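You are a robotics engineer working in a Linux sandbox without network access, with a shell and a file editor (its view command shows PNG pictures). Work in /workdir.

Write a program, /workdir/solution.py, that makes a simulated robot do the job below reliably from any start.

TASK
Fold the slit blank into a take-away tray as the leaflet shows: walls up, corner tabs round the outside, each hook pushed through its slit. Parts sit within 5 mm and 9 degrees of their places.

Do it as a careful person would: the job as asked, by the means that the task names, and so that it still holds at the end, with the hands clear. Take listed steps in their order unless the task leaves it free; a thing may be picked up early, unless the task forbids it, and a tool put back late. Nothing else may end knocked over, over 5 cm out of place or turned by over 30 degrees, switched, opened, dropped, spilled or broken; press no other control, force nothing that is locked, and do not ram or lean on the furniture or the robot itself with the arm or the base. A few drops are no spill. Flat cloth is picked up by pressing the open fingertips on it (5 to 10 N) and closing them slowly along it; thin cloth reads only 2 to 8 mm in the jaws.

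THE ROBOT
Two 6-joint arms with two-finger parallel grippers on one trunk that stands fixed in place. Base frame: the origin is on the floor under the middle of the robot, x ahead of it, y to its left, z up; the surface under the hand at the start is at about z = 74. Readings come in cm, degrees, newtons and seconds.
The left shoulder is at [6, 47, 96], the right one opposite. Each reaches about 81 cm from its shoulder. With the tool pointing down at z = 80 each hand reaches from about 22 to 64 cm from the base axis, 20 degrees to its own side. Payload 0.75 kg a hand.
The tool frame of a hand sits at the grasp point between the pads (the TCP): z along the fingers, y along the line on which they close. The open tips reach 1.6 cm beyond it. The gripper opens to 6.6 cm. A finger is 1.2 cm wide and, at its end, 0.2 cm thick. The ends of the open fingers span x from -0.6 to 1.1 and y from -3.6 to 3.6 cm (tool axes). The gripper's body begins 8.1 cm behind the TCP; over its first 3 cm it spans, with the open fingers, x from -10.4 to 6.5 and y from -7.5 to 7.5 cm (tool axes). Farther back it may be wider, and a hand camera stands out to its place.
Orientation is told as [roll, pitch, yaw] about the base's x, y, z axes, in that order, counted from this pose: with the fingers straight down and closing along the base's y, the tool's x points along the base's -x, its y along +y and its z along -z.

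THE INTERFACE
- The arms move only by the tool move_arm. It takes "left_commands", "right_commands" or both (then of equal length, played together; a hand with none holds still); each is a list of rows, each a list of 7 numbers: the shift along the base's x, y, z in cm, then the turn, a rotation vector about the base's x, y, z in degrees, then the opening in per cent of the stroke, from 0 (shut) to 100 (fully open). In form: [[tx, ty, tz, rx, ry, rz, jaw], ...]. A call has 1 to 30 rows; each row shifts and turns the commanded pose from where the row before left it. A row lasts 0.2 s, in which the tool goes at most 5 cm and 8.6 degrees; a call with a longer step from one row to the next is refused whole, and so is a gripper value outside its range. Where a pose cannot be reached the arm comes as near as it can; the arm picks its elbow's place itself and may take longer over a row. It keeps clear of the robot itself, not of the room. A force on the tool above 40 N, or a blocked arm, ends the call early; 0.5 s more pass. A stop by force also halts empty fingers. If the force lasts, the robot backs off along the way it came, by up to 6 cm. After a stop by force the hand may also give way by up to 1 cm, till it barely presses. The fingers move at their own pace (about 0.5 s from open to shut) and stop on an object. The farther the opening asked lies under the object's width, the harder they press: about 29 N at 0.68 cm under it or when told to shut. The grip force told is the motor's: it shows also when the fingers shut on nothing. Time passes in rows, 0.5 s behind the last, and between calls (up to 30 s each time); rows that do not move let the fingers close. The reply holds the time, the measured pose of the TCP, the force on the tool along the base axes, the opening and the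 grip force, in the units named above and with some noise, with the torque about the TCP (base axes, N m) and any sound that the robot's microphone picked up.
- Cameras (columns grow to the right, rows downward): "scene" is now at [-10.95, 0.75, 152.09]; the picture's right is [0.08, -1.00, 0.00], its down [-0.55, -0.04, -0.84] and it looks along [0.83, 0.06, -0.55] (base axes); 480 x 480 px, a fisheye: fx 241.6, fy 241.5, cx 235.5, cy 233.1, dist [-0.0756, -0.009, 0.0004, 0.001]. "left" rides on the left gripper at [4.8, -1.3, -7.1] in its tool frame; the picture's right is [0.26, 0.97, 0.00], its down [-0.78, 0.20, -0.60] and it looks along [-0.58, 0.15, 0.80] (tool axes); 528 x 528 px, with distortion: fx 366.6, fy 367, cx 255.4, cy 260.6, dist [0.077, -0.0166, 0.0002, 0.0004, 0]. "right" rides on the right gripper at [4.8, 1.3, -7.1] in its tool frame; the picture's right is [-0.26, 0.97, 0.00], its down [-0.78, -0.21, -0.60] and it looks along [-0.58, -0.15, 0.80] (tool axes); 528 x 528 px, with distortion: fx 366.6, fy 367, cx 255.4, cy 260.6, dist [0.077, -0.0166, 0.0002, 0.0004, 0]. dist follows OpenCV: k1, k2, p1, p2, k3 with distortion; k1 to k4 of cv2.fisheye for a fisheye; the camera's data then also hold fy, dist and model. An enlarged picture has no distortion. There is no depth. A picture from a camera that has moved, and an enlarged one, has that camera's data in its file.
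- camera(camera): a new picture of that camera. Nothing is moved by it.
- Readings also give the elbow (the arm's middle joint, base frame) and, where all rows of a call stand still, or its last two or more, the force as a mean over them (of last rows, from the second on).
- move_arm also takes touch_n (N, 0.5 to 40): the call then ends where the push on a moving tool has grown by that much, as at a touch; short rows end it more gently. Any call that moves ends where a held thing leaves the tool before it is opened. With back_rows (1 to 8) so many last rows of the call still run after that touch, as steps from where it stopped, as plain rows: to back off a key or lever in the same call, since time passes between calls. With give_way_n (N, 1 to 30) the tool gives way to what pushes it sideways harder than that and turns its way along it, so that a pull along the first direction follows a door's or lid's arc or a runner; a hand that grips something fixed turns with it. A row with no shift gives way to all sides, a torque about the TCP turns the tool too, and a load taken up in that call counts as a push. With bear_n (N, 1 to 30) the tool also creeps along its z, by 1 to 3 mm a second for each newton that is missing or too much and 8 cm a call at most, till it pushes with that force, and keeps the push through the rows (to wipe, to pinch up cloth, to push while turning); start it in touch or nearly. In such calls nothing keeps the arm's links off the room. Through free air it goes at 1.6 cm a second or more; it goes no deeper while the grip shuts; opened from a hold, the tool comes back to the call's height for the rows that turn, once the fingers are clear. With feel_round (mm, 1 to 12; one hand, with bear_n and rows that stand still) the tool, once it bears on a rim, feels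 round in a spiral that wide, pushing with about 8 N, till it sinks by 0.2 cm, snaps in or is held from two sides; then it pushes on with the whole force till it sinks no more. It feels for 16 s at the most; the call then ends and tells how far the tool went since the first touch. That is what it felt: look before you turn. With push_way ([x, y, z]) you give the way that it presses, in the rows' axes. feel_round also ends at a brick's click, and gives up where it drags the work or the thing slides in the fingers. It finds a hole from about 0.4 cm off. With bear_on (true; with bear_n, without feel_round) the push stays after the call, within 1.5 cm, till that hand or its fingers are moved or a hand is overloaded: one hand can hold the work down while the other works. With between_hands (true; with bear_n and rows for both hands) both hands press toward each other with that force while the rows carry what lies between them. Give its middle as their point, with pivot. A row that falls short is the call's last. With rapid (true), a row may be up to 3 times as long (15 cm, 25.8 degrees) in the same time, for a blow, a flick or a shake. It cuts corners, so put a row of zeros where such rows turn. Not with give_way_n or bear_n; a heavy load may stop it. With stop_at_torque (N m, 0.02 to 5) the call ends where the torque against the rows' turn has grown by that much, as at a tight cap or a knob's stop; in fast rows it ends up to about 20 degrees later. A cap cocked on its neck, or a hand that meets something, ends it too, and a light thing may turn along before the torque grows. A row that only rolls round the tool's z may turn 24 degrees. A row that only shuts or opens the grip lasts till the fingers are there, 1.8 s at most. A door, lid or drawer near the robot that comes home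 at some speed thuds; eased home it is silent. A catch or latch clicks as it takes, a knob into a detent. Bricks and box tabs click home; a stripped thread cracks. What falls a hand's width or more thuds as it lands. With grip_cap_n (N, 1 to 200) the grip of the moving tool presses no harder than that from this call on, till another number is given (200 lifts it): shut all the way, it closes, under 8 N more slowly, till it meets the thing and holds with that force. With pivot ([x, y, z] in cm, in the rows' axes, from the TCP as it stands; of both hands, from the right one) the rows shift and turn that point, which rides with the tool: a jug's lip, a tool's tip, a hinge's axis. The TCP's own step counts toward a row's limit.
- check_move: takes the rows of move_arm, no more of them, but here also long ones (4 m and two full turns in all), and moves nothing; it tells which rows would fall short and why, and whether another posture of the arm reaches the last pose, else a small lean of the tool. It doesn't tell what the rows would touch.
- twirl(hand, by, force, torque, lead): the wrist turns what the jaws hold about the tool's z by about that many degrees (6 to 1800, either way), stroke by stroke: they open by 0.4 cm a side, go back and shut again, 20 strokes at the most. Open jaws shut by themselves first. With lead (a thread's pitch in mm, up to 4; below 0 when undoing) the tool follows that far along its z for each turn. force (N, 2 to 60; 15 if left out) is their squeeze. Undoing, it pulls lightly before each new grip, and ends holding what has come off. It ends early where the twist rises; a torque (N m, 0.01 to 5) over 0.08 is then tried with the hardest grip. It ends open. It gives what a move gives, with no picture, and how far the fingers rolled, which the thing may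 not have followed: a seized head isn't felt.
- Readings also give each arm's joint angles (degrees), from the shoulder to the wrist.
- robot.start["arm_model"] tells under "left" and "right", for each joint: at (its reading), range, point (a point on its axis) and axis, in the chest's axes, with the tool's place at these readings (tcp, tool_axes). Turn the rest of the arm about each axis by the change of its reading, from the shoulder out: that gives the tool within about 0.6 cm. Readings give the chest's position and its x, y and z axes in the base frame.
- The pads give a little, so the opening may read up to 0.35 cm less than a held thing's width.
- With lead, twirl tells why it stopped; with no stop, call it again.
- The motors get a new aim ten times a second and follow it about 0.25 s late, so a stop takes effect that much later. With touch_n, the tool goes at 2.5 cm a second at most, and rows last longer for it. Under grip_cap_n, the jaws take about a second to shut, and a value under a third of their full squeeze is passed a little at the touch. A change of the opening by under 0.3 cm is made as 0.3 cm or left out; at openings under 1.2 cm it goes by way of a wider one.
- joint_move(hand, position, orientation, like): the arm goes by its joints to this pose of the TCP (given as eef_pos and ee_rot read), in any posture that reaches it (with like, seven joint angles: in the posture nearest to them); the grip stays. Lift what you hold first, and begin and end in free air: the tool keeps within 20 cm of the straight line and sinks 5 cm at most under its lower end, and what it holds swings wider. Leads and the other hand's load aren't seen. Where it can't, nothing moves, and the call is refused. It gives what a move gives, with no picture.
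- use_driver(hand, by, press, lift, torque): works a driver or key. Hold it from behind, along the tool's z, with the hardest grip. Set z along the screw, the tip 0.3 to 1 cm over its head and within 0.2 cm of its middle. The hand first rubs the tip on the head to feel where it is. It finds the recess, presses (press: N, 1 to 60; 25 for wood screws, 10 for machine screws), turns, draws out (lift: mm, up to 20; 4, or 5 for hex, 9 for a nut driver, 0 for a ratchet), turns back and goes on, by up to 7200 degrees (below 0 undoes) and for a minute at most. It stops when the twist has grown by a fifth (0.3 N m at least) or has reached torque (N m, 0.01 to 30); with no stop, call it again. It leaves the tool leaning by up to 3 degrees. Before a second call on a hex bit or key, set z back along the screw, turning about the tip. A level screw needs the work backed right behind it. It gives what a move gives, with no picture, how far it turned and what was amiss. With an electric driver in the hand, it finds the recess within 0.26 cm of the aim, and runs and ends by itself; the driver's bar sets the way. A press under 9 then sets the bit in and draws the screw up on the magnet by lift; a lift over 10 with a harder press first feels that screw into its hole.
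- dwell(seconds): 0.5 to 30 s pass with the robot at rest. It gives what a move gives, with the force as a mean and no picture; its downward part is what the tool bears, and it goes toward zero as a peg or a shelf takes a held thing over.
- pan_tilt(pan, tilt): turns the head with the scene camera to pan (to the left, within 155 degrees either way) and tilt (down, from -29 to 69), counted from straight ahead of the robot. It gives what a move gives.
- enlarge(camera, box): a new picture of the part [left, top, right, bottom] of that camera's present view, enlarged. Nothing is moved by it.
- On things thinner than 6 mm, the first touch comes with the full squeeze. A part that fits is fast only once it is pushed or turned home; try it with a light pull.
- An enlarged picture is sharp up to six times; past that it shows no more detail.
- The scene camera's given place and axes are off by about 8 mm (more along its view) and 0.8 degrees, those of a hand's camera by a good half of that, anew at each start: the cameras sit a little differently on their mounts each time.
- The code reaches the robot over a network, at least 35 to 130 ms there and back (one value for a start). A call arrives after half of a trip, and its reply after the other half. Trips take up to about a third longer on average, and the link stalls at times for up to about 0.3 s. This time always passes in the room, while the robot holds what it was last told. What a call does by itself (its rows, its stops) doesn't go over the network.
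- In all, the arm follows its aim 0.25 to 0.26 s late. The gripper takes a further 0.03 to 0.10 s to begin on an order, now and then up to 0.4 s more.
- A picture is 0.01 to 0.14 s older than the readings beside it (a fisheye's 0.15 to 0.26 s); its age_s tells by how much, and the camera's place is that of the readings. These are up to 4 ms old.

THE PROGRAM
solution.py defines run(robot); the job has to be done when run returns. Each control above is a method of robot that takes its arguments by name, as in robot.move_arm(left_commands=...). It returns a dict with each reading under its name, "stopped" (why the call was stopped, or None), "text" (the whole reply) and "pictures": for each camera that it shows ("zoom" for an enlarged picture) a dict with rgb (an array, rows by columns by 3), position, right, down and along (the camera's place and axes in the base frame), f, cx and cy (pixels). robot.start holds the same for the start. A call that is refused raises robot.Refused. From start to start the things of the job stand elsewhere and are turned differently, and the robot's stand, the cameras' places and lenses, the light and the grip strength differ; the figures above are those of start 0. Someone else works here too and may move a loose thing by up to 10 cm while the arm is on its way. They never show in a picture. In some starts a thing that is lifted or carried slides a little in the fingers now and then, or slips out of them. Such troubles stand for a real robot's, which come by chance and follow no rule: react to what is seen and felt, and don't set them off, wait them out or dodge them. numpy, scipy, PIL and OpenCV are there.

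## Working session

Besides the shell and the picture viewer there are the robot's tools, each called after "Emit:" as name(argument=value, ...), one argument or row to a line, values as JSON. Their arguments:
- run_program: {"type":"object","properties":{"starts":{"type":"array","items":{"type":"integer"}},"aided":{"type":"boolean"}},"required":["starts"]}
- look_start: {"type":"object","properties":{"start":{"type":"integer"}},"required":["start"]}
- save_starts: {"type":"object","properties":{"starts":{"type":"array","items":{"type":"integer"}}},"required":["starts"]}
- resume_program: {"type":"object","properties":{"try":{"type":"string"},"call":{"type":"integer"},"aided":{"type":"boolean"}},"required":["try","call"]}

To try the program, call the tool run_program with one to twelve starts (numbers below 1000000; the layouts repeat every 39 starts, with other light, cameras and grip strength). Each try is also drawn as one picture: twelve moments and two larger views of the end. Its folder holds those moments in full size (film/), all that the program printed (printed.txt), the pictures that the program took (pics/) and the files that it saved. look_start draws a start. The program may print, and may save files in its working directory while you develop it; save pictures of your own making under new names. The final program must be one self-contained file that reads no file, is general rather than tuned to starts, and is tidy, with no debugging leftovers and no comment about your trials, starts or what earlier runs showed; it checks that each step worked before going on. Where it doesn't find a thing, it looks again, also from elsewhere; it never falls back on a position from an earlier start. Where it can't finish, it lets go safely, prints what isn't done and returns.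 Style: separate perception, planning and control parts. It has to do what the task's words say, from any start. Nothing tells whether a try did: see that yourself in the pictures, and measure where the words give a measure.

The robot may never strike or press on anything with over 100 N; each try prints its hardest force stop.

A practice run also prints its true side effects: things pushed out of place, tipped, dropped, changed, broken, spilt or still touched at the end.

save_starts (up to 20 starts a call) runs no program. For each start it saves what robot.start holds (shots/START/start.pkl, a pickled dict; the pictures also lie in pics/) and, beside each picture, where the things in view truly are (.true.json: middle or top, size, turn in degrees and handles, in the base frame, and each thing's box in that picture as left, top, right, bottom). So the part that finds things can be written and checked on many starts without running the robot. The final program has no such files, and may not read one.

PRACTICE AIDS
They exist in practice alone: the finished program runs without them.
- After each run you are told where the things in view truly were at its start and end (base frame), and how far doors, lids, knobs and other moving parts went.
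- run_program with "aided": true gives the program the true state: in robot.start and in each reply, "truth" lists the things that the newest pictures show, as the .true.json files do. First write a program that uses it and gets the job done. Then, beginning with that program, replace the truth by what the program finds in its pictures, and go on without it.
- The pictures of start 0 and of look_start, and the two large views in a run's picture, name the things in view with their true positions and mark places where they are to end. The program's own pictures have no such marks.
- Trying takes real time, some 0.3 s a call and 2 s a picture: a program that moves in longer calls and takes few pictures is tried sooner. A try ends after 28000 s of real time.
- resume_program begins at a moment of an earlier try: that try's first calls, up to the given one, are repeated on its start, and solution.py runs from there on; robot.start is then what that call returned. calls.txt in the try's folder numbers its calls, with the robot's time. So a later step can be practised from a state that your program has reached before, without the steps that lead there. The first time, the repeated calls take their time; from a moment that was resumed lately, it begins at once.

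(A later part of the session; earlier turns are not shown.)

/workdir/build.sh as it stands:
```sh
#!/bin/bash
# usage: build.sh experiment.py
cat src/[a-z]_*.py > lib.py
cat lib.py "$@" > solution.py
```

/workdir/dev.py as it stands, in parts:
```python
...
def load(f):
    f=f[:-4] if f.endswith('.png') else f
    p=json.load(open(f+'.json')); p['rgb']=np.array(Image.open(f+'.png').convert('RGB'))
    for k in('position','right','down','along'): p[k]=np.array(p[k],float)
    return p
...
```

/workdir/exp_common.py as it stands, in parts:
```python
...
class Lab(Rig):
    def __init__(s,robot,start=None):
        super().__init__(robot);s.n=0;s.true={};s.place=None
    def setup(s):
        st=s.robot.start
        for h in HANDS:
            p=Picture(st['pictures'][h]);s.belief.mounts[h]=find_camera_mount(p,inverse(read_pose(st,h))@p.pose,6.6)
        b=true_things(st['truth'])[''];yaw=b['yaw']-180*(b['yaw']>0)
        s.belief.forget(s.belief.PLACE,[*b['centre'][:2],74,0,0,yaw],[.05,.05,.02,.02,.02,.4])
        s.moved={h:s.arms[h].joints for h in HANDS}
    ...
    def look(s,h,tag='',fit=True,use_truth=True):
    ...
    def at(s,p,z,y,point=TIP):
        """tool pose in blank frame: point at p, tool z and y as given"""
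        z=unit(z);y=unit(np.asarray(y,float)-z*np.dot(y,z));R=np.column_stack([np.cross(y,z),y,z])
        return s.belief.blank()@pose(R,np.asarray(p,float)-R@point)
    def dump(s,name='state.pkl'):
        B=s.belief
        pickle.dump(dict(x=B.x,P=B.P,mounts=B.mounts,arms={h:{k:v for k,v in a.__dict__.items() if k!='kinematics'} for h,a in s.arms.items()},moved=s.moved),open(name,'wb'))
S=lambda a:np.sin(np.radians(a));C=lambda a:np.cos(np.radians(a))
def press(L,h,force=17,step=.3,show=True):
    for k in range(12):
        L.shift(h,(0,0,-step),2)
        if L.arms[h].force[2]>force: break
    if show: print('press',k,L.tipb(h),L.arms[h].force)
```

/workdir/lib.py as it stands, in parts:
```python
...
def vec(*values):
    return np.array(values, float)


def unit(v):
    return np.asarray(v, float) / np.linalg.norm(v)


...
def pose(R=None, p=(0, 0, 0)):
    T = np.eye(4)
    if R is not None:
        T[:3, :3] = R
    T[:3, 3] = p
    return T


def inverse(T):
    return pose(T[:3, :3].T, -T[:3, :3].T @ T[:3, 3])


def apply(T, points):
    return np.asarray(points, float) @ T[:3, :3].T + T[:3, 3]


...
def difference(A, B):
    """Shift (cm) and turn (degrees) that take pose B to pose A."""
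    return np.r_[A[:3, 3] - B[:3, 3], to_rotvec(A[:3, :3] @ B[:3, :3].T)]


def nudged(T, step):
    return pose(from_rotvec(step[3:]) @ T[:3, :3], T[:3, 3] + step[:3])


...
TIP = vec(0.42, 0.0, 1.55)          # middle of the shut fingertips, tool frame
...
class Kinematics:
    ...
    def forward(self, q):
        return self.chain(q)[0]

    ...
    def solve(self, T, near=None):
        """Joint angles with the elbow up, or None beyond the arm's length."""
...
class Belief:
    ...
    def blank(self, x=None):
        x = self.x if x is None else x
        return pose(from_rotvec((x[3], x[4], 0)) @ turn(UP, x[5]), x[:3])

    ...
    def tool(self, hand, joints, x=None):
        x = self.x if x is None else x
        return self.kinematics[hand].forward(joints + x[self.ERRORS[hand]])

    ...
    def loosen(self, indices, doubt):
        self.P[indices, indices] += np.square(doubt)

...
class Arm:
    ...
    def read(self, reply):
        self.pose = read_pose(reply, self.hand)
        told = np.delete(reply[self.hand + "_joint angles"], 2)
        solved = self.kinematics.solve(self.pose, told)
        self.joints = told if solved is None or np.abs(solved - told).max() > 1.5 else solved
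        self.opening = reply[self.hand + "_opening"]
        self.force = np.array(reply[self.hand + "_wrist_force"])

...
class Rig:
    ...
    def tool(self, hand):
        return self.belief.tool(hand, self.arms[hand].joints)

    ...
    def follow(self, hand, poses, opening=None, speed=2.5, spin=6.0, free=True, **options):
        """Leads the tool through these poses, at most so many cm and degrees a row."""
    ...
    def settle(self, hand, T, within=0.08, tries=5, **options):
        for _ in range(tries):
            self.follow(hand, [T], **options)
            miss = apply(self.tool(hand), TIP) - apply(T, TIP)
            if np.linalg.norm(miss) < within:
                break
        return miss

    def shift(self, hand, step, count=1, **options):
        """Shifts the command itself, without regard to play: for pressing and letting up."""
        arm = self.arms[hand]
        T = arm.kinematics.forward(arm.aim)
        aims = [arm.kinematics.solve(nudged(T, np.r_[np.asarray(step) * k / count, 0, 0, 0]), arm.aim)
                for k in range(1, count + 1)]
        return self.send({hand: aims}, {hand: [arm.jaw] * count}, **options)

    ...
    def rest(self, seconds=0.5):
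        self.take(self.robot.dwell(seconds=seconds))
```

```bash
cd /workdir && cat > e3.py <<'EOF'
def run(robot):
    L=Lab(robot);L.setup()
    robot.pan_tilt(pan=-10,tilt=55)
    z=(S(10),0,-C(10))
    L.follow('left',[L.at((-13,-8,8),z,(0,1,0))]);L.rest();L.look('left')
    L.follow('left',[L.at((-6,0,2),z,(0,1,0))],opening=4)
    L.settle('left',L.at((-6,0,.5),z,(0,1,0)))
    press(L,'left',22)
    L.belief.loosen([0,1,5],[.3,.3,1])
    pt=TIP+vec(0,-3.3,0);y=(-1,0,0);Rb=L.belief.blank()[:3,:3]
    R=L.arms['right']
    def tip(): return apply(inverse(L.belief.blank())@L.tool('right'),pt)
    def st(t): print('   ',t,tip(),Rb.T@R.force)
    spy=lambda t:L.spy(apply(L.belief.blank(),(17,3,1)),t)
    res=[]
    for a,down in ((45,.0),(30,0),(15,0),(3,0),(55,0),(45,.5),(30,.5),(15,.5)):
        print('---',a,down)
        z=(-S(a),0,-C(a))
        L.follow('right',[L.at((20.5,3,1.5),z,y,pt)]);L.rest();L.look('right')
        L.settle('right',L.at((19.3,3,.6),z,y,pt));L.rest();L.look('right')
        L.follow('right',[L.at((19.3,3,.3),z,y,pt)],free=False)
        for k in range(10):
            p=tip();L.shift('right',(0,0,-.2),2)
            if p[2]-tip()[2]<.03 and R.force[2]>7: break
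        if down: L.shift('right',(0,0,-down),2)
        st('down')
        still=0
        for k in range(12):
            p=tip();L.shift('right',Rb@vec(-.25,0,0),2);st('push')
            still=still+1 if p[0]-tip()[0]<.04 else 0
            if still>=2 and tip()[0]<19.05 or tip()[0]<18.3: break
        if tip()[0]>18.3:
            for k in range(12):
                L.shift('right',Rb@vec(-.05,0,.35),2);st('lift')
                if tip()[2]>.7: break
            spy('%d %.1f'%(a,down));res.append((a,down,L.true['end',1],tip()))
        else: res.append((a,down,'over'))
        L.follow('right',[L.at((20.5,3,1.5),z,y,pt)],free=False)
    for r in res: print(r)
EOF
./build.sh exp_common.py e3.py
```

```text
(no output)
```

Emit:
run_program(
  starts=[33],
  aided=true,
)

```text
start 33: the program ran to its end; ended at 276 s after 296 calls; force stops 1, the hardest at 40 N; side effects: hooked tray is still touched; picture: runs/015_start33/film.png
truly, at the start (base frame, cm): slit tray blank middle [35.4, 0.9, 74.1], turned -87.0 degrees; slit tray blank back left hook middle [47.1, 20.6, 74.1], turned to 0.0 degrees (shut 90.0, open 0.0); slit tray blank left end wall middle [34.4, 17.8, 74.1], turned to 0.0 degrees (shut 90.0, open 0.0); slit tray blank back left corner tab middle [47.3, 18.4, 74.1], turned to 0.0 degrees (shut 90.0, open 0.0); slit tray blank right end wall middle [36.4, -16.1, 74.1], turned to 0.0 degrees (shut 90.0, open 0.0); slit tray blank front right corner tab middle [23.4, -16.7, 74.1], turned to 0.0 degrees (shut 90.0, open 0.0); slit tray blank back side wall middle [48.1, 1.6, 74.1], turned to 0.0 degrees (shut 90.0, open 0.0); slit tray blank back right corner tab middle [49.2, -15.2, 74.1], turned to 0.0 degrees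 (shut 90.0, open 0.0); slit tray blank front side wall middle [22.6, 0.1, 74.1], turned to 0.0 degrees (shut 90.0, open 0.0); slit tray blank back right hook middle [49.3, -17.4, 74.1], turned to 0.0 degrees (shut 90.0, open 0.0)
truly, at the end (base frame, cm): slit tray blank middle [36.9, 0.8, 74.1], turned -83.0 degrees; slit tray blank right end wall middle [39.1, -16.0, 74.2], turned to 1.9 degrees (shut 90.0, open 0.0); slit tray blank back right corner tab middle [51.9, -14.2, 74.1], turned to 0.0 degrees (shut 90.0, open 0.0); slit tray blank back right hook middle [52.2, -16.4, 74.1], turned to -0.0 degrees (shut 90.0, open 0.0); slit tray blank left end wall middle [34.8, 17.7, 74.1], turned to 0.1 degrees (shut 90.0, open 0.0); slit tray blank back side wall middle [49.6, 2.5, 74.1], turned to 0.0 degrees (shut 90.0, open 0.0); slit tray blank front side wall middle [24.3, -0.8, 74.1], turned to 0.0 degrees (shut 90.0, open 0.0); slit tray blank front right corner tab middle [26.3, -17.5, 74.1], turned to 0.0 degrees (shut 90.0, open 0.0); slit tray blank front left corner tab middle [22.0, 15.9, 74.1], turned to 0.0 degrees (shut 90.0, open 0.0); slit tray blank front right hook middle [26.6, -19.7, 74.1], turned to -0.0 degrees (shut 90.0, open 0.0); tray leaflet middle [74.6, -3.1, 87.3], turned -98.0 degrees
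truly, parts that move: slit tray blank back left hook turns from 90 (shut) to 0 (open) degrees: 0 at the start, 0 to 0 on the way, -0 at the end; slit tray blank left end wall turns from 90 (shut) to 0 (open) degrees: 0 at the start, 0 to 0.2 on the way, 0.1 at the end; slit tray blank back left corner tab turns from 90 (shut) to 0 (open) degrees: 0 at the start, 0 to 0 on the way, 0 at the end; slit tray blank right end wall turns from 90 (shut) to 0 (open) degrees: 0 at the start, 0 to 14.7 on the way, 1.9 at the end; slit tray blank front right corner tab turns from 90 (shut) to 0 (open) degrees: 0 at the start, 0 to 0 on the way, 0 at the end; slit tray blank back side wall turns from 90 (shut) to 0 (open) degrees: 0 at the start, 0 to 0 on the way, 0 at the end; slit tray blank back right corner tab turns from 90 (shut) to 0 (open) degrees: 0 at the start, 0 to 0 on the way, 0 at the end; slit tray blank front side wall turns from 90 (shut) to 0 (open) degrees: 0 at the start, 0 to 0 on the way, 0 at the end
5 -14.66  20.2 ]
    push [18.65  4.2  -0.02] [ 16.51 -13.59  20.6 ]
    push [18.6   4.28 -0.04] [ 17.75 -14.65  20.4 ]
    push [18.5   4.45 -0.01] [ 19.27 -14.33  21.7 ]
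    lift [18.5   4.47 -0.02] [15.9  -9.85 17.9 ]
    lift [18.49  4.47 -0.01] [12.32 -5.56 11.5 ]
    lift [18.46  4.48 -0.01] [12.09 -6.24  7.7 ]
    lift [18.45  4.47 -0.02] [10.01 -1.93  3.2 ]
    lift [18.47  4.45 -0.  ] [ 8.86 -1.07 -0.8 ]
    lift [18.46  4.34 -0.02] [ 5.7   3.71 -6.6 ]
    lift [18.47  4.27  0.2 ] [ 4.83  6.15 -8.7 ]
    lift [18.43  4.06  0.33] [ 5.67  3.11 -7.5 ]
    lift [18.38  4.07  0.63] [ 6.77  1.25 -8.7 ]
    lift [18.31  4.06  0.96] [ 5.98  1.39 -8.9 ]
30 0.5 E+=13 ([36.8, 0.7, 74.1], -83.0, 0)
--- 15 0.5
 right 153 0.96 corr [-0.34 -0.55 -0.1  -0.69  0.12 -1.32] tip [18.12  2.83  2.21]  ([36.8, 0.6, 74.1], -83.0, 0)
 right 157 0.95 corr [ 0.   -0.    0.02 -0.02 -0.11  0.02] tip [16.08  3.03  1.44]  ([36.8, 0.6, 74.1], -83.0, 0)
    down [19.23  3.04 -0.1 ] [ 11.37 -16.02  22.1 ]
    push [19.22  3.05 -0.1 ] [ 12.77 -16.09  22.4 ]
    push [19.2   3.06 -0.11] [ 14.56 -18.19  23.4 ]
    push [19.19  3.06 -0.12] [ 18.16 -20.28  26.3 ]
CUT stopped in row 2 (right hand): the force on the tool passed its limit at 40 N (the readings are from after the stop); the commanded pose is now the measured one []
    push [19.18  3.04 -0.09] [-1.22  3.37  4.6 ]
    push [19.18  3.05 -0.08] [0.94 0.65 4.5 ]
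    push [19.17  3.04 -0.08] [ 4.91 -5.67  7.  ]
    push [19.16  3.04 -0.08] [ 7.67 -8.41  5.1 ]
    push [18.88  3.08 -0.02] [ 8.39 -9.95  3.8 ]
    push [18.87  3.25 -0.03] [ 9.27 -8.5   3.2 ]
    push [18.79  3.42 -0.05] [ 8.81 -9.58  3.1 ]
    push [18.7   3.56 -0.05] [10.9  -9.79  3.7 ]
    push [18.64  3.64 -0.06] [11.42 -9.41  3.  ]
    lift [18.64  3.65 -0.02] [ 9.37 -6.6   1.  ]
    lift [18.6   3.64  0.15] [ 8.24 -5.24 -0.5 ]
    lift [18.6   3.48  0.14] [ 6.9  -4.07 -3.4 ]
    lift [18.58  3.34  0.16] [ 5.87 -2.71 -5.  ]
    lift [18.52  3.19  0.24] [ 1.8   1.81 -8.  ]
    lift [18.5   3.19  0.48] [ 3.01  0.14 -9.  ]
    lift [17.33  2.61  0.98] [-0.51 -0.17 -7.6 ]
15 0.5 E+=2 ([36.9, 0.8, 74.1], -83.0, 0)
(45, 0.0, 11.4, array([18.74,  3.41,  1.03]))
(30, 0, 14.7, array([18.46,  3.33,  1.  ]))
(15, 0, 14.1, array([18.31,  3.83,  0.92]))
(3, 0, 1.3, array([17.11,  2.51,  0.86]))
(55, 0, 11.7, array([18.75,  3.45,  0.94]))
(45, 0.5, 9.0, array([18.7 ,  4.31,  0.77]))
(30, 0.5, 12.9, array([18.31,  4.06,  0.96]))
(15, 0.5, 1.9, array([17.33,  2.61,  0.98]))
```

```bash
cd /workdir && sed -n 1,125p runs/015*/printed.txt | cut -c1-110
```

```text
 left 351 0.81 corr [ 0.1   0.19 -0.37  0.79 -0.85 -1.44] tip [-13.6   -8.12   7.31]  ([35.4, 0.9, 74.1], -87.
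press 6 [-5.56  0.47  0.04] [-7.3 10.3 24.2]
--- 45 0.0
 right 177 0.98 corr [-1.61  0.57 -0.8  -2.65 -2.6   6.78] tip [17.4   0.88  2.72]  ([35.7, 0.3, 74.1], -87.0,
 right 178 0.90 corr [ 0.03  0.04 -0.09 -0.19 -0.27 -0.23] tip [16.8   3.    3.04]  ([35.8, 0.3, 74.1], -87.0,
    down [19.37  2.82  0.15] [  5.65 -10.61  12.1 ]
    push [19.35  2.87  0.15] [  6.11 -13.24  11.7 ]
    push [19.27  2.96  0.14] [  7.45 -10.61  10.7 ]
    push [19.22  3.05  0.16] [  8.18 -10.14  11.6 ]
    push [19.1   3.18  0.16] [  9.9  -11.64  13.1 ]
    push [19.01  3.25  0.14] [ 10.77 -10.28  13.9 ]
    push [18.87  3.71  0.17] [ 8.23 -7.34 10.2 ]
    push [18.87  3.96  0.17] [10.31 -7.75 11.8 ]
    push [18.85  4.04  0.18] [10.25 -6.95 12.6 ]
    lift [18.85  3.99  0.18] [ 9.48 -4.5   7.2 ]
    lift [18.87  3.9   0.14] [ 6.65 -1.15  3.5 ]
    lift [18.87  3.75  0.16] [ 6.    1.69 -1.3 ]
    lift [18.87  3.55  0.18] [ 6.81  0.04 -3.2 ]
    lift [18.85  3.4   0.17] [ 4.32  2.08 -8.2 ]
    lift [18.83  3.41  0.41] [ 4.99 -0.36 -9.1 ]
    lift [18.79  3.42  0.67] [ 5.92  0.19 -8.8 ]
    lift [18.74  3.41  1.03] [ 5.72  0.2  -9.3 ]
45 0.0 E+=11 ([35.8, 0.2, 74.1], -87.0, 0)
--- 30 0
 right 161 0.99 corr [ 0.05 -0.01 -0.17 -0.33 -0.04  0.08] tip [17.89  3.18  3.04]  ([35.8, 0.2, 74.1], -87.0,
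 right 163 0.95 corr [ 0.03  0.02 -0.04 -0.08 -0.12  0.01] tip [16.44  3.28  2.55]  ([35.8, 0.2, 74.1], -87.0,
    down [19.44  2.81 -0.08] [ 6.57 -8.26 14.6 ]
    push [19.44  2.81 -0.08] [  7.78 -10.02  13.9 ]
    push [19.43  2.81 -0.06] [ 12.15 -14.66  20.7 ]
    push [19.42  2.81 -0.06] [ 12.82 -13.19  18.3 ]
    push [19.41  2.81 -0.05] [ 13.89 -15.85  20.1 ]
    push [19.41  2.82 -0.07] [ 16.54 -16.69  22.7 ]
    push [19.3   2.91 -0.04] [ 16.67 -18.2   24.3 ]
    push [19.17  2.97 -0.06] [ 17.09 -15.82  22.7 ]
    push [19.03  3.09 -0.06] [ 19.03 -17.02  24.7 ]
    push [18.81  3.8  -0.05] [13.12 -7.6  18.2 ]
    push [18.79  3.91 -0.06] [14.89 -8.19 16.2 ]
    push [18.73  4.09 -0.06] [15.59 -8.23 16.9 ]
    push [18.67  4.25 -0.06] [16.28 -8.47 17.2 ]
    lift [18.68  4.26 -0.06] [12.18 -2.64 13.1 ]
    lift [18.65  4.25 -0.06] [11.73 -1.62  8.1 ]
    lift [18.66  4.13 -0.04] [10.49 -0.55  4.7 ]
    lift [18.63  3.89 -0.07] [ 7.37  3.02 -0.4 ]
    lift [18.64  3.76 -0.04] [ 7.09  5.33 -3.6 ]
    lift [18.64  3.51 -0.03] [ 6.26  4.78 -6.6 ]
    lift [18.63  3.32  0.07] [ 7.2   3.63 -8.4 ]
    lift [18.59  3.35  0.33] [ 8.07  1.18 -8.5 ]
    lift [18.55  3.33  0.7 ] [ 8.56  2.85 -9.  ]
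    lift [18.46  3.33  1.  ] [ 7.87  1.19 -8.9 ]
30 0.0 E+=15 ([36.0, 0.3, 74.1], -86.0, 0)
--- 15 0
 right 154 0.97 corr [-0.21 -0.3  -0.1  -0.35  0.26 -0.43] tip [17.8   2.74  1.94]  ([36.0, 0.3, 74.1], -86.0,
 right 157 0.95 corr [ 0.   -0.03  0.05 -0.11 -0.03  0.06] tip [16.22  2.87  1.3 ]  ([36.1, 0.3, 74.1], -86.0,
    down [19.15  3.23 -0.12] [ 5.13 -7.18 10.2 ]
    push [19.15  3.23 -0.12] [ 8.48 -8.26 11.8 ]
    push [19.14  3.27 -0.11] [ 13.06 -14.41  13.6 ]
    push [19.12  3.27 -0.11] [ 13.89 -15.75  16.  ]
    push [19.08  3.35 -0.09] [ 13.72 -15.24  16.9 ]
    push [18.88  3.5  -0.1 ] [ 14.09 -13.96  16.3 ]
    push [18.84  3.54 -0.11] [ 15.04 -12.91  15.8 ]
    push [18.8   3.61 -0.12] [ 16.33 -15.08  16.8 ]
    push [18.73  3.76 -0.13] [ 17.16 -14.52  18.5 ]
    push [18.67  3.91 -0.1 ] [ 18.99 -15.82  17.4 ]
    push [18.58  4.05 -0.11] [ 20.01 -15.57  19.2 ]
    push [18.55  4.14 -0.11] [ 19.65 -14.75  17.6 ]
    push [18.51  4.25 -0.11] [ 20.84 -14.92  20.  ]
    lift [18.5   4.26 -0.11] [ 18.32 -11.58  14.  ]
    lift [18.5   4.26 -0.1 ] [14.99 -8.2   7.6 ]
    lift [18.5   4.26 -0.1 ] [14.68 -8.38  1.8 ]
    lift [18.5   4.25 -0.05] [11.53 -3.51 -1.  ]
    lift [18.46  4.24  0.09] [11.17 -2.69 -2.8 ]
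    lift [18.46  4.22  0.15] [ 9.15  0.62 -7.3 ]
    lift [18.48  3.92  0.17] [ 8.63  2.25 -7.7 ]
    lift [18.44  3.85  0.36] [ 9.36  0.81 -8.  ]
    lift [18.4   3.85  0.66] [ 8.74  0.44 -8.7 ]
    lift [18.31  3.83  0.92] [ 8.76  0.84 -9.9 ]
15 0.0 E+=14 ([36.4, 0.5, 74.1], -85.0, 0)
--- 3 0
 right 150 0.96 corr [-0.53 -0.39 -0.16 -0.03  0.16 -0.99] tip [17.89  2.47  1.43]  ([36.4, 0.5, 74.1], -85.0,
 right 152 0.96 corr [-0.05 -0.01  0.07 -0.13 -0.05 -0.04] tip [15.94  2.92  0.8 ]  ([36.4, 0.5, 74.1], -85.0,
    down [19.33  3.09 -0.24] [ 4.88 -6.27  7.8 ]
    push [19.31  3.1  -0.24] [  9.64 -10.82  13.1 ]
    push [19.31  3.1  -0.23] [ 10.62 -15.08  13.9 ]
    push [19.29  3.1  -0.24] [ 12.08 -13.95  16.1 ]
    push [19.3   3.11 -0.23] [ 14.5  -15.68  17.5 ]
    push [19.28  3.12 -0.23] [ 15.98 -16.06  17.1 ]
    push [19.22  3.16 -0.22] [ 16.78 -17.91  18.7 ]
    push [19.08  3.28 -0.24] [ 17.07 -16.32  19.4 ]
    push [18.91  3.4  -0.26] [ 15.69 -13.94  16.4 ]
    push [18.89  3.42 -0.27] [ 19.13 -17.03  19.8 ]
    push [18.87  3.43 -0.27] [ 20.12 -19.08  22.1 ]
    lift [18.88  3.41 -0.26] [ 19.05 -16.72  15.8 ]
    lift [18.87  3.41 -0.25] [ 18.03 -15.07   8.9 ]
    lift [18.86  3.43 -0.25] [13.63 -9.33  4.1 ]
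    lift [18.84  3.5  -0.11] [ 14.54 -11.08   0.8 ]
    lift [18.84  3.52 -0.08] [13.05 -7.   -1.9 ]
    lift [18.83  3.49  0.03] [ 9.23 -3.49 -4.3 ]
    lift [18.83  3.52  0.13] [ 9.09 -0.48 -6.7 ]
    lift [18.82  3.51  0.26] [ 4.94  0.64 -8.3 ]
    lift [17.11  2.51  0.86] [-0.82 -0.36 -7.4 ]
3 0.0 E+=1 ([36.5, 0.5, 74.1], -85.0, 0)
--- 55 0
 right 311 0.92 corr [ 0.36  0.21  0.54  2.04 -2.82  0.05] tip [18.31  3.19  5.13] E+=1 ([36.5, 0.5, 74.1], -8
 right 280 0.87 corr [ 0.04  0.02  0.02 -0.05 -0.12 -0.08] tip [17.48  2.92  3.51] E+=1 ([36.5, 0.5, 74.1], -8
    down [19.28  2.96  0.14] [ 5.09 -7.98  9.8 ]
    push [19.23  2.99  0.14] [ 5.11 -9.38 10.9 ]
    push [19.15  3.06  0.15] [ 5.71 -9.51  9.5 ]
    push [19.03  3.15  0.14] [ 7.16 -8.59  8.6 ]
    push [18.86  3.41  0.13] [ 6.48 -6.35  8.8 ]
    push [18.88  3.53  0.15] [ 7.95 -6.83  8.1 ]
    push [18.86  3.64  0.14] [ 8.35 -8.75 10.1 ]
    lift [18.87  3.62  0.14] [ 6.75 -3.06  4.5 ]
    lift [18.86  3.57  0.13] [ 6.97 -2.67  2.2 ]
    lift [18.84  3.48  0.13] [ 5.78 -0.6  -2.5 ]
    lift [18.86  3.41  0.14] [ 4.76  2.95 -7.2 ]
    lift [18.82  3.46  0.38] [ 4.42  7.88 -8.9 ]
    lift [18.81  3.45  0.63] [  4.81   9.66 -10.7 ]
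    lift [18.75  3.45  0.94] [  3.73   8.11 -10.2 ]
55 0.0 E+=12 ([36.5, 0.5, 74.1], -85.0, 0)
--- 45 0.5
 right 190 0.82 corr [ 0.15  0.02  0.02 -0.18 -0.06 -0.14] tip [18.15  3.11  4.  ] E+=1 ([36.5, 0.5, 74.1], -8
 right 178 0.91 corr [ 0.06  0.06 -0.01 -0.04 -0.06 -0.  ] tip [16.89  3.08  3.2 ] E+=1 ([36.5, 0.4, 74.1], -8
    down [19.39  3.14  0.04] [ 10.54 -16.68  23.9 ]
    push [19.39  3.14  0.04] [ 13.85 -20.26  24.9 ]
    push [19.38  3.14  0.04] [ 13.38 -17.93  24.5 ]
```

```bash
cd /workdir && cat > e2.py <<'EOF'
def run(robot):
    L=Lab(robot);L.setup()
    robot.pan_tilt(pan=-10,tilt=55)
    z=(S(10),0,-C(10))
    L.follow('left',[L.at((-13,-8,8),z,(0,1,0))]);L.rest();L.look('left')
    L.follow('left',[L.at((-6,0,2),z,(0,1,0))],opening=4)
    L.settle('left',L.at((-6,0,.5),z,(0,1,0)))
    press(L,'left',20)
    L.belief.loosen([0,1,5],[.3,.3,1])
    pt=TIP+vec(0,-3.3,0);y=(-1,0,0);Rb=L.belief.blank()[:3,:3]
    R=L.arms['right']
    def tip(): return apply(inverse(L.belief.blank())@L.tool('right'),pt)
    def st(t): print('   ',t,tip(),Rb.T@R.force)
    spy=lambda t:L.spy(apply(L.belief.blank(),(17,3,1)),t)
    a=45
    z=(-S(a),0,-C(a))
    L.follow('right',[L.at((20.5,3,1.5),z,y,pt)]);L.rest();L.look('right')
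    L.settle('right',L.at((19.3,3,.6),z,y,pt));L.rest();L.look('right')
    L.follow('right',[L.at((19.3,3,.3),z,y,pt)],free=False)
    for k in range(10):
        p=tip();L.shift('right',(0,0,-.2),2)
        if p[2]-tip()[2]<.03 and R.force[2]>7: break
    st('down')
    still=0
    for k in range(12):
        p=tip();L.shift('right',Rb@vec(-.25,0,0),2)
        still=still+1 if p[0]-tip()[0]<.04 else 0
        if still>=2 and tip()[0]<19.05 or tip()[0]<18.3: break
    st('push')
    for k in range(30):
        p=tip();t=np.degrees(np.arctan2(p[2],p[0]-15.05))
        if t>45: break
        L.shift('right',Rb@(.35*vec(-S(t+8),0,C(t+8))),2);st('lift')
    spy('45');L.look('right',fit=False)
    arc=lambda t,r:L.at((15.05+r*C(t),3,.08+r*S(t)),z,y,pt)
    L.follow('right',[arc(45,5.5)],speed=.5,free=False);spy('free')
    L.follow('right',[arc(8,5.5),arc(5,4.2),arc(7,3.0),arc(30,3)],speed=.5,free=False);spy('under')
    for t in (60,90,105,120,135,150):
        L.follow('right',[arc(k,3.0) for k in np.arange(35,t+1,5)],speed=.4,free=False);st('at %d'%t);spy('at %d'%t)
        if L.true['end',1]<35: break
        L.follow('right',[arc(k,3.0) for k in np.arange(t,9,-10)],speed=1,free=False);spy('off %d'%t)
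        if t==120:
            L.rest(30);spy('30 s');L.rest(30);spy('60 s')
    L.dump()
EOF
./build.sh exp_common.py e2.py
```

```text
(no output)
```

Emit:
run_program(
  starts=[33],
  aided=true,
)

```text
start 33: the program ran to its end; ended at 173 s after 91 calls; force stops 0; side effects: hooked tray is still touched; picture: runs/016_start33/film.png
truly, at the start (base frame, cm): slit tray blank middle [35.4, 0.9, 74.1], turned -87.0 degrees; slit tray blank back left hook middle [47.1, 20.6, 74.1], turned to 0.0 degrees (shut 90.0, open 0.0); slit tray blank left end wall middle [34.4, 17.8, 74.1], turned to 0.0 degrees (shut 90.0, open 0.0); slit tray blank back left corner tab middle [47.3, 18.4, 74.1], turned to 0.0 degrees (shut 90.0, open 0.0); slit tray blank right end wall middle [36.4, -16.1, 74.1], turned to 0.0 degrees (shut 90.0, open 0.0); slit tray blank front right corner tab middle [23.4, -16.7, 74.1], turned to 0.0 degrees (shut 90.0, open 0.0); slit tray blank back side wall middle [48.1, 1.6, 74.1], turned to 0.0 degrees (shut 90.0, open 0.0); slit tray blank back right corner tab middle [49.2, -15.2, 74.1], turned to 0.0 degrees (shut 90.0, open 0.0); slit tray blank front side wall middle [22.6, 0.1, 74.1], turned to 0.0 degrees (shut 90.0, open 0.0); slit tray blank back right hook middle [49.3, -17.4, 74.1], turned to 0.0 degrees (shut 90.0, open 0.0)
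truly, at the end (base frame, cm): slit tray blank middle [35.9, 0.3, 74.1], turned -87.0 degrees; slit tray blank right end wall middle [36.9, -15.0, 76.0], turned to 81.3 degrees (shut 90.0, open 0.0); slit tray blank back right corner tab middle [49.9, -15.7, 74.1], turned to 0.0 degrees (shut 90.0, open 0.0); slit tray blank back right hook middle [50.0, -17.9, 74.1], turned to -0.0 degrees (shut 90.0, open 0.0); slit tray blank left end wall middle [34.9, 17.2, 74.1], turned to 0.1 degrees (shut 90.0, open 0.0); slit tray blank back side wall middle [48.7, 1.1, 74.1], turned to 0.0 degrees (shut 90.0, open 0.0); slit tray blank front side wall middle [23.2, -0.5, 74.1], turned to 0.0 degrees (shut 90.0, open 0.0); slit tray blank front right corner tab middle [24.1, -17.3, 74.1], turned to 0.0 degrees (shut 90.0, open 0.0); slit tray blank front right hook middle [24.2, -19.5, 74.1], turned to -0.0 degrees (shut 90.0, open 0.0); slit tray blank back left corner tab middle [47.8, 17.9, 74.1], turned to 0.0 degrees (shut 90.0, open 0.0); slit tray blank front left corner tab middle [22.0, 16.3, 74.1], turned to 0.0 degrees (shut 90.0, open 0.0); tray leaflet middle [74.6, -3.1, 87.3], turned -98.0 degrees
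truly, parts that move: slit tray blank back left hook turns from 90 (shut) to 0 (open) degrees: 0 at the start, 0 to 0 on the way, -0 at the end; slit tray blank left end wall turns from 90 (shut) to 0 (open) degrees: 0 at the start, 0 to 0.1 on the way, 0.1 at the end; slit tray blank back left corner tab turns from 90 (shut) to 0 (open) degrees: 0 at the start, 0 to 0 on the way, 0 at the end; slit tray blank right end wall turns from 90 (shut) to 0 (open) degrees: 0 at the start, 0 to 156.7 on the way, 81.3 at the end; slit tray blank front right corner tab turns from 90 (shut) to 0 (open) degrees: 0 at the start, 0 to 0 on the way, 0 at the end; slit tray blank back side wall turns from 90 (shut) to 0 (open) degrees: 0 at the start, 0 to 0 on the way, 0 at the end; slit tray blank back right corner tab turns from 90 (shut) to 0 (open) degrees: 0 at the start, 0 to 0 on the way, 0 at the end; slit tray blank front side wall turns from 90 (shut) to 0 (open) degrees: 0 at the start, 0 to 0 on the way, 0 at the end
 left 345 0.80 corr [ 0.11  0.19 -0.33  0.91 -0.81 -1.48] tip [-13.57  -8.08   7.34]  ([35.4, 0.9, 74.1], -87.0, 0)
press 11 [-5.14  0.75  0.12] [-7.7 11.1 23.4]
 right 179 0.98 corr [-1.48  0.43 -0.84 -2.69 -2.69  6.6 ] tip [17.59  1.11  2.96]  ([35.6, 0.5, 74.1], -87.0, 0)
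 right 177 0.82 corr [ 0.    0.04 -0.1  -0.16 -0.27 -0.13] tip [17.04  3.32  2.93]  ([35.6, 0.5, 74.1], -87.0, 0)
    down [19.34  2.86  0.1 ] [ 2.37 -4.43  7.6 ]
    push [18.85  4.06  0.12] [12.23 -7.35  9.2 ]
    lift [18.85  4.02  0.11] [ 9.76 -2.92  4.2 ]
    lift [18.84  3.9   0.1 ] [ 9.43 -1.6   3.6 ]
    lift [18.85  3.78  0.09] [ 7.88  1.29 -2.3 ]
    lift [18.83  3.67  0.12] [ 8.49  3.36 -5.3 ]
    lift [18.81  3.63  0.31] [ 6.71  5.75 -8.7 ]
    lift [18.79  3.65  0.52] [ 6.05  4.59 -8.6 ]
    lift [18.74  3.67  0.78] [ 8.12  3.98 -9.4 ]
    lift [18.69  3.67  1.07] [ 7.32  3.92 -9.8 ]
    lift [18.65  3.64  1.22] [ 8.28  1.27 -8.3 ]
    lift [18.48  3.65  1.66] [ 8.64  0.55 -7.4 ]
    lift [18.31  3.62  1.96] [10.7  -2.17 -6.2 ]
    lift [18.1   3.66  2.3 ] [11.   -2.18 -4.3 ]
    lift [17.67  3.65  2.84] [10.33 -3.55 -2.  ]
45 E+=45 ([35.7, 0.5, 74.1], -87.0, 0)
 E+=45 ([35.7, 0.5, 74.1], -87.0, 0)
free E+=18 ([35.7, 0.5, 74.1], -87.0, 0)
under E+=32 ([35.7, 0.4, 74.1], -87.0, 0)
    at 60 [17.26  2.83  2.17] [ 4.51 -1.84 -9.4 ]
at 60 E+=46 ([35.8, 0.4, 74.1], -87.0, 0)
off 60 E+=22 ([35.8, 0.4, 74.1], -87.0, 0)
    at 90 [15.79  2.99  2.57] [ 7.23 -7.29  4.6 ]
at 90 E+=77 ([35.8, 0.4, 74.1], -87.0, 0)
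off 90 E+=38 ([35.8, 0.4, 74.1], -87.0, 0)
    at 105 [15.15  3.08  2.6 ] [ 7.55 -6.81  5.3 ]
at 105 E+=91 ([35.8, 0.4, 74.1], -87.0, 0)
off 105 E+=46 ([35.8, 0.4, 74.1], -87.0, 0)
    at 120 [14.4   3.19  2.29] [ 8.3  -7.85  5.7 ]
at 120 E+=112 ([35.8, 0.4, 74.1], -86.0, 0)
off 120 E+=57 ([35.8, 0.4, 74.1], -86.0, 0)
30 s E+=57 ([35.9, 0.3, 74.1], -87.0, 0)
60 s E+=57 ([35.9, 0.3, 74.1], -87.0, 0)
    at 135 [13.48  3.1   1.89] [ 7.98 -8.23  6.8 ]
at 135 E+=137 ([35.9, 0.3, 74.1], -87.0, 0)
off 135 E+=71 ([35.9, 0.3, 74.1], -87.0, 0)
    at 150 [12.91  2.94  1.29] [ 7.82 -7.42  6.3 ]
at 150 E+=157 ([35.9, 0.3, 74.1], -87.0, 0)
off 150 E+=81 ([35.9, 0.3, 74.1], -87.0, 0)
```

```bash
cd /workdir && cat dev.py | head -40; python3 - <<'EOF'
import json,glob,numpy as np
for s in range(39):
    T={}
    for f in glob.glob(f'shots/{s}/pics/*.true.json'):
        for t in json.load(open(f))['things']: T[t['name']]=t
    b=T.get('slit tray blank');l=T.get('tray leaflet')
    print(s,b and (b['centre'][:2],b['yaw']),l and (l['centre'][:2],l['yaw'],l['size']), [k for k in T if not k.startswith('slit') and k!='tray leaflet'])
EOF
```

```text
import json,numpy as np,cv2,glob,os,pickle
from PIL import Image
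from scipy.spatial.transform import Rotation as Rot
from scipy.ndimage import map_coordinates
from scipy.optimize import least_squares
def load(f):
    f=f[:-4] if f.endswith('.png') else f
    p=json.load(open(f+'.json')); p['rgb']=np.array(Image.open(f+'.png').convert('RGB'))
    for k in('position','right','down','along'): p[k]=np.array(p[k],float)
    return p
def plot(series,w=320,h=240,title='',line=False):
    """series: list of (x,y)"""
    im=np.full((h,w,3),255,np.uint8)
    X=np.concatenate([np.asarray(s[0],float) for s in series]);Y=np.concatenate([np.asarray(s[1],float) for s in series])
    x0,x1,y0,y1=X.min(),X.max()+1e-9,Y.min(),Y.max()+1e-9
    f=lambda x,y:(int(35+(x-x0)/(x1-x0)*(w-42)),int(h-18-(y-y0)/(y1-y0)*(h-36)))
    if y0<0<y1: cv2.line(im,f(x0,0),f(x1,0),(190,190,190))
    if x0<0<x1: cv2.line(im,f(0,y0),f(0,y1),(190,190,190))
    for (x,y),c in zip(series,[(0,0,220),(220,0,0),(0,150,0),(200,140,0),(150,0,150),(0,150,150)]*3):
        P=[f(a,b) for a,b in zip(x,y)]
        for p in P: cv2.circle(im,p,2,c,-1)
        if line: cv2.polylines(im,[np.array(P)],False,c)
    T=lambda t,p:cv2.putText(im,t,p,0,.36,(0,0,0))
    T(f'{y1:.2f}',(0,24));T(f'{y0:.2f}',(0,h-18));T(f'{x0:.1f}',(30,h-4));T(f'{x1:.1f}',(w-40,h-4));T(title,(60,12))
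    return im
def overlay(fit):
    im=fit.picture.rgb.copy()
    if not hasattr(fit,'uv'): return im
    for u,h,c,l in zip(fit.uv,fit.hit,fit.on_card,fit.lit):
        col=((0,255,255) if c else (0,255,0)) if h else ((255,0,0) if l else (120,120,120))
        cv2.circle(im,(int(u[0]*16),int(u[1]*16)),16,col,-1,cv2.LINE_AA,4)
    return im
def true_place(truth):
    T={t['name'][16:]:t for t in truth if t['name'].startswith('slit')}
    b=T[''];c=np.array(b['centre']);yaw=b['yaw']
    if yaw>0: yaw-=180
    return c,yaw
0 ([37.1, 12.6], -69.0) ([66.5, 14.8], -75.0, [42.0, 19.3, 26.5]) []
1 ([29.6, -2.6], -107.0) ([61.1, -18.7], -88.0, [42.0, 19.3, 26.5]) []
2 ([35.3, 4.4], -80.0) ([72.1, -5.3], -78.0, [42.0, 19.3, 26.5]) []
3 ([31.4, 0.0], -108.0) ([57.9, -21.7], -111.0, [42.0, 19.3, 26.5]) []
4 ([30.4, 0.1], -70.0) None []
5 ([28.1, 0.3], -79.0) ([58.6, 8.2], -91.0, [42.0, 19.3, 26.5]) []
6 ([34.8, 9.0], -94.0) ([71.4, 0.0], -72.0, [42.0, 19.3, 26.5]) []
7 ([37.9, -16.8], -122.0) ([66.6, -21.6], -124.0, [42.0, 19.3, 26.5]) []
8 ([42.9, 13.3], -101.0) None []
9 ([35.9, 8.7], -111.0) ([67.2, 18.8], -97.0, [42.0, 19.3, 26.5]) []
10 ([37.5, -2.6], 88.0) ([67.3, -0.5], -86.0, [42.0, 19.3, 26.5]) []
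11 ([38.3, -2.1], -88.0) ([66.1, -13.9], -110.0, [42.0, 19.3, 26.5]) []
12 ([32.7, 5.7], -92.0) None []
13 ([46.5, 6.8], -91.0) None []
14 ([28.9, 12.9], -95.0) ([64.3, 24.5], -107.0, [42.0, 19.3, 26.5]) []
15 ([31.5, 3.5], -94.0) ([59.5, -9.8], -88.0, [42.0, 19.3, 26.5]) []
16 ([35.8, 10.2], -62.0) ([67.4, 23.0], -78.0, [42.0, 19.3, 26.5]) []
17 ([35.0, -1.8], -116.0) ([58.6, -20.7], -100.0, [42.0, 19.3, 26.5]) []
18 ([37.3, 1.6], -82.0) ([66.2, -5.2], -84.0, [42.0, 19.3, 26.5]) []
19 ([40.6, 6.5], -106.0) None []
20 ([26.9, 10.9], -71.0) ([66.2, 18.6], -91.0, [42.0, 19.3, 26.5]) []
21 ([31.2, 15.1], -70.0) ([64.2, 12.0], -81.0, [42.0, 19.3, 26.5]) []
22 ([41.5, 1.9], -114.0) ([70.3, -3.4], -112.0, [42.0, 19.3, 26.5]) []
23 ([34.4, 6.0], -105.0) ([68.3, -1.0], -72.0, [42.0, 19.3, 26.5]) []
24 ([45.3, 0.8], -90.0) None []
25 ([38.0, -2.4], -79.0) ([68.9, -6.0], -96.0, [42.0, 19.3, 26.5]) []
26 ([29.4, 20.6], -83.0) ([58.3, 23.1], -81.0, [42.0, 19.3, 26.5]) []
27 ([39.6, 4.8], -121.0) ([71.4, -12.2], -81.0, [42.0, 19.3, 26.5]) []
28 ([36.2, -20.8], -110.0) ([65.2, -36.5], -137.0, [42.0, 19.3, 26.5]) []
29 ([29.7, -4.5], -121.0) ([69.7, -1.4], -120.0, [42.0, 19.3, 26.5]) []
30 ([39.8, -0.1], -101.0) ([73.0, 6.2], -90.0, [42.0, 19.3, 26.5]) []
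31 ([34.7, 5.6], -84.0) ([62.9, 3.8], -78.0, [42.0, 19.3, 26.5]) []
32 ([34.2, 7.1], -99.0) ([66.0, 3.2], -98.0, [42.0, 19.3, 26.5]) []
33 ([35.4, 0.9], -87.0) None []
34 ([39.9, 11.9], -76.0) ([69.4, 27.2], -95.0, [42.0, 19.3, 26.5]) []
35 ([41.0, 9.5], -109.0) ([73.6, 10.4], -98.0, [42.0, 19.3, 26.5]) []
36 ([28.7, 4.1], -81.0) ([66.9, 9.4], -70.0, [42.0, 19.3, 26.5]) []
37 ([37.6, -0.1], -117.0) ([73.5, -0.6], -119.0, [42.0, 19.3, 26.5]) []
38 ([42.7, 8.9], -99.0) None []
```

View /workdir/runs/016_start33/film.png

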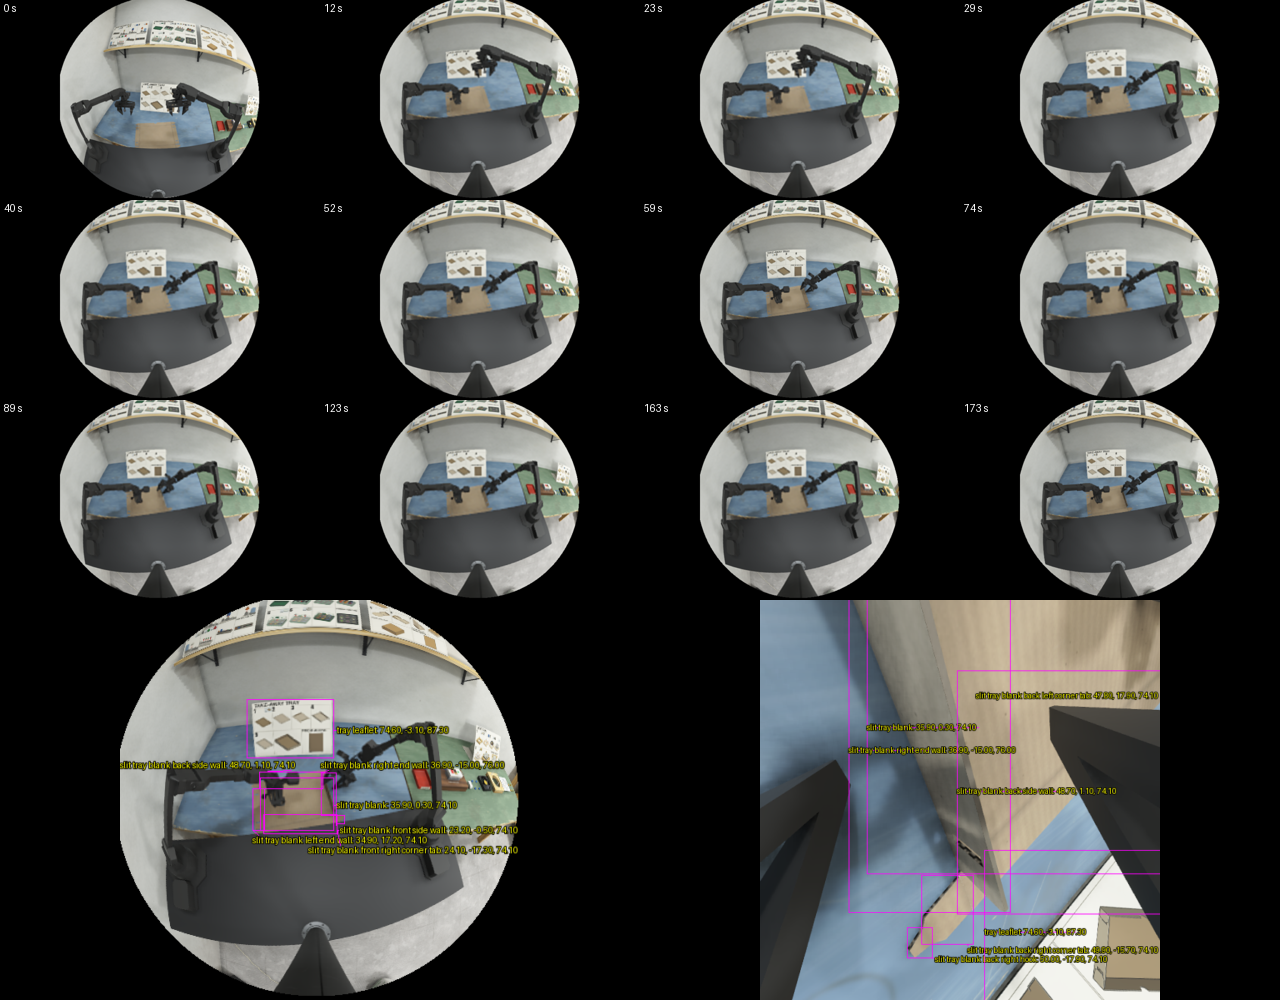

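```bash
cd /workdir && python3 - <<'EOF'
s=open('exp_common.py').read()
s=s.replace("        super().__init__(robot);s.n=0;s.true={};s.place=None\n","""        super().__init__(robot);s.n=0;s.true={};s.place=None;s.log=[]
    def send(s,aims,jaws,**o):
        d=super().send(aims,jaws,**o)
        for h in aims:
            a=s.arms[h];s.log.append((h,d,a.aim.copy(),a.joints.copy(),a.force.copy(),np.array(s.reply[h+'_torque'])))
        return d
""").replace("moved=s.moved)","moved=s.moved,log=s.log)")
open('exp_common.py','w').write(s)
EOF
cat > e4.py <<'EOF'
def run(robot):
    L=Lab(robot);L.setup()
    robot.pan_tilt(pan=0,tilt=55)
    def W(p,z,y,point=TIP):
        z=unit(z);y=unit(np.asarray(y,float)-z*np.dot(y,z));R=np.column_stack([np.cross(y,z),y,z]);return pose(R,np.asarray(p,float)-R@point)
    L.follow('left',[W((35,30,95),(0,0,-1),(0,1,0))])
    R=L.arms['right']
    for name,z,y in (('down cam front',(0,0,-1),(0,1,0)),('down cam back',(0,0,-1),(0,-1,0)),('lean45 cam front',(0,1,-1),(0,1,0)),('down cam right',(0,0,-1),(-1,0,0)),('lean front30',(.5,0,-.866),(-1,0,0))):
        L.follow('right',[W((36,-15,86),z,y)])
        for yy,zz in ((-15,74.5),(-25,74.5),(-5,74.5),(-15,80)):
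            d=difference(W((36,yy,zz),z,y),R.kinematics.forward(R.aim))
            r=robot.check_move(right_commands=[[*map(float,d),100]]+[[-1,0,0,0,0,0,100]]*26)
            print(name,yy,zz,r['text'][:330].replace('\n',' | '))
    L.follow('right',[W((35,-30,95),(0,0,-1),(0,1,0))])
    z=(S(10),0,-C(10))
    L.follow('left',[L.at((-13,-8,8),z,(0,1,0))]);L.rest();L.look('left')
    z=(0,0,-1)
    L.follow('left',[L.at((-2,0,2),z,(0,1,0))]);L.rest();L.look('left')
    L.settle('left',L.at((-2,0,.5),z,(0,1,0)))
    press(L,'left',14)
    P=apply(L.belief.blank(),(0,0,0))
    L.spy(P,'held',70)
    A=L.arms['left']
    for step in ((0,8,0),(-5,0,0),(0,-8,0),(5,0,0)):
        L.shift('left',step,8);print(L.tool('left')[:3,3],A.force);L.spy(P,str(step),70)
    for ang in (25,-50,25):
        T=A.kinematics.forward(A.aim);aims=[A.kinematics.solve(nudged(T,np.r_[0,0,0,0,0,ang*k/10]),A.aim) for k in range(1,11)]
        L.send({'left':aims},{'left':[100]*10});print(L.tool('left')[:3,3],A.force);L.spy(P,str(ang),70)
    L.shift('left',(0,10,0),8);L.spy(P,'end',70)
    L.shift('left',(0,0,10),8)
    L.dump()
EOF
./build.sh exp_common.py e4.py
```

```text
(no output)
```

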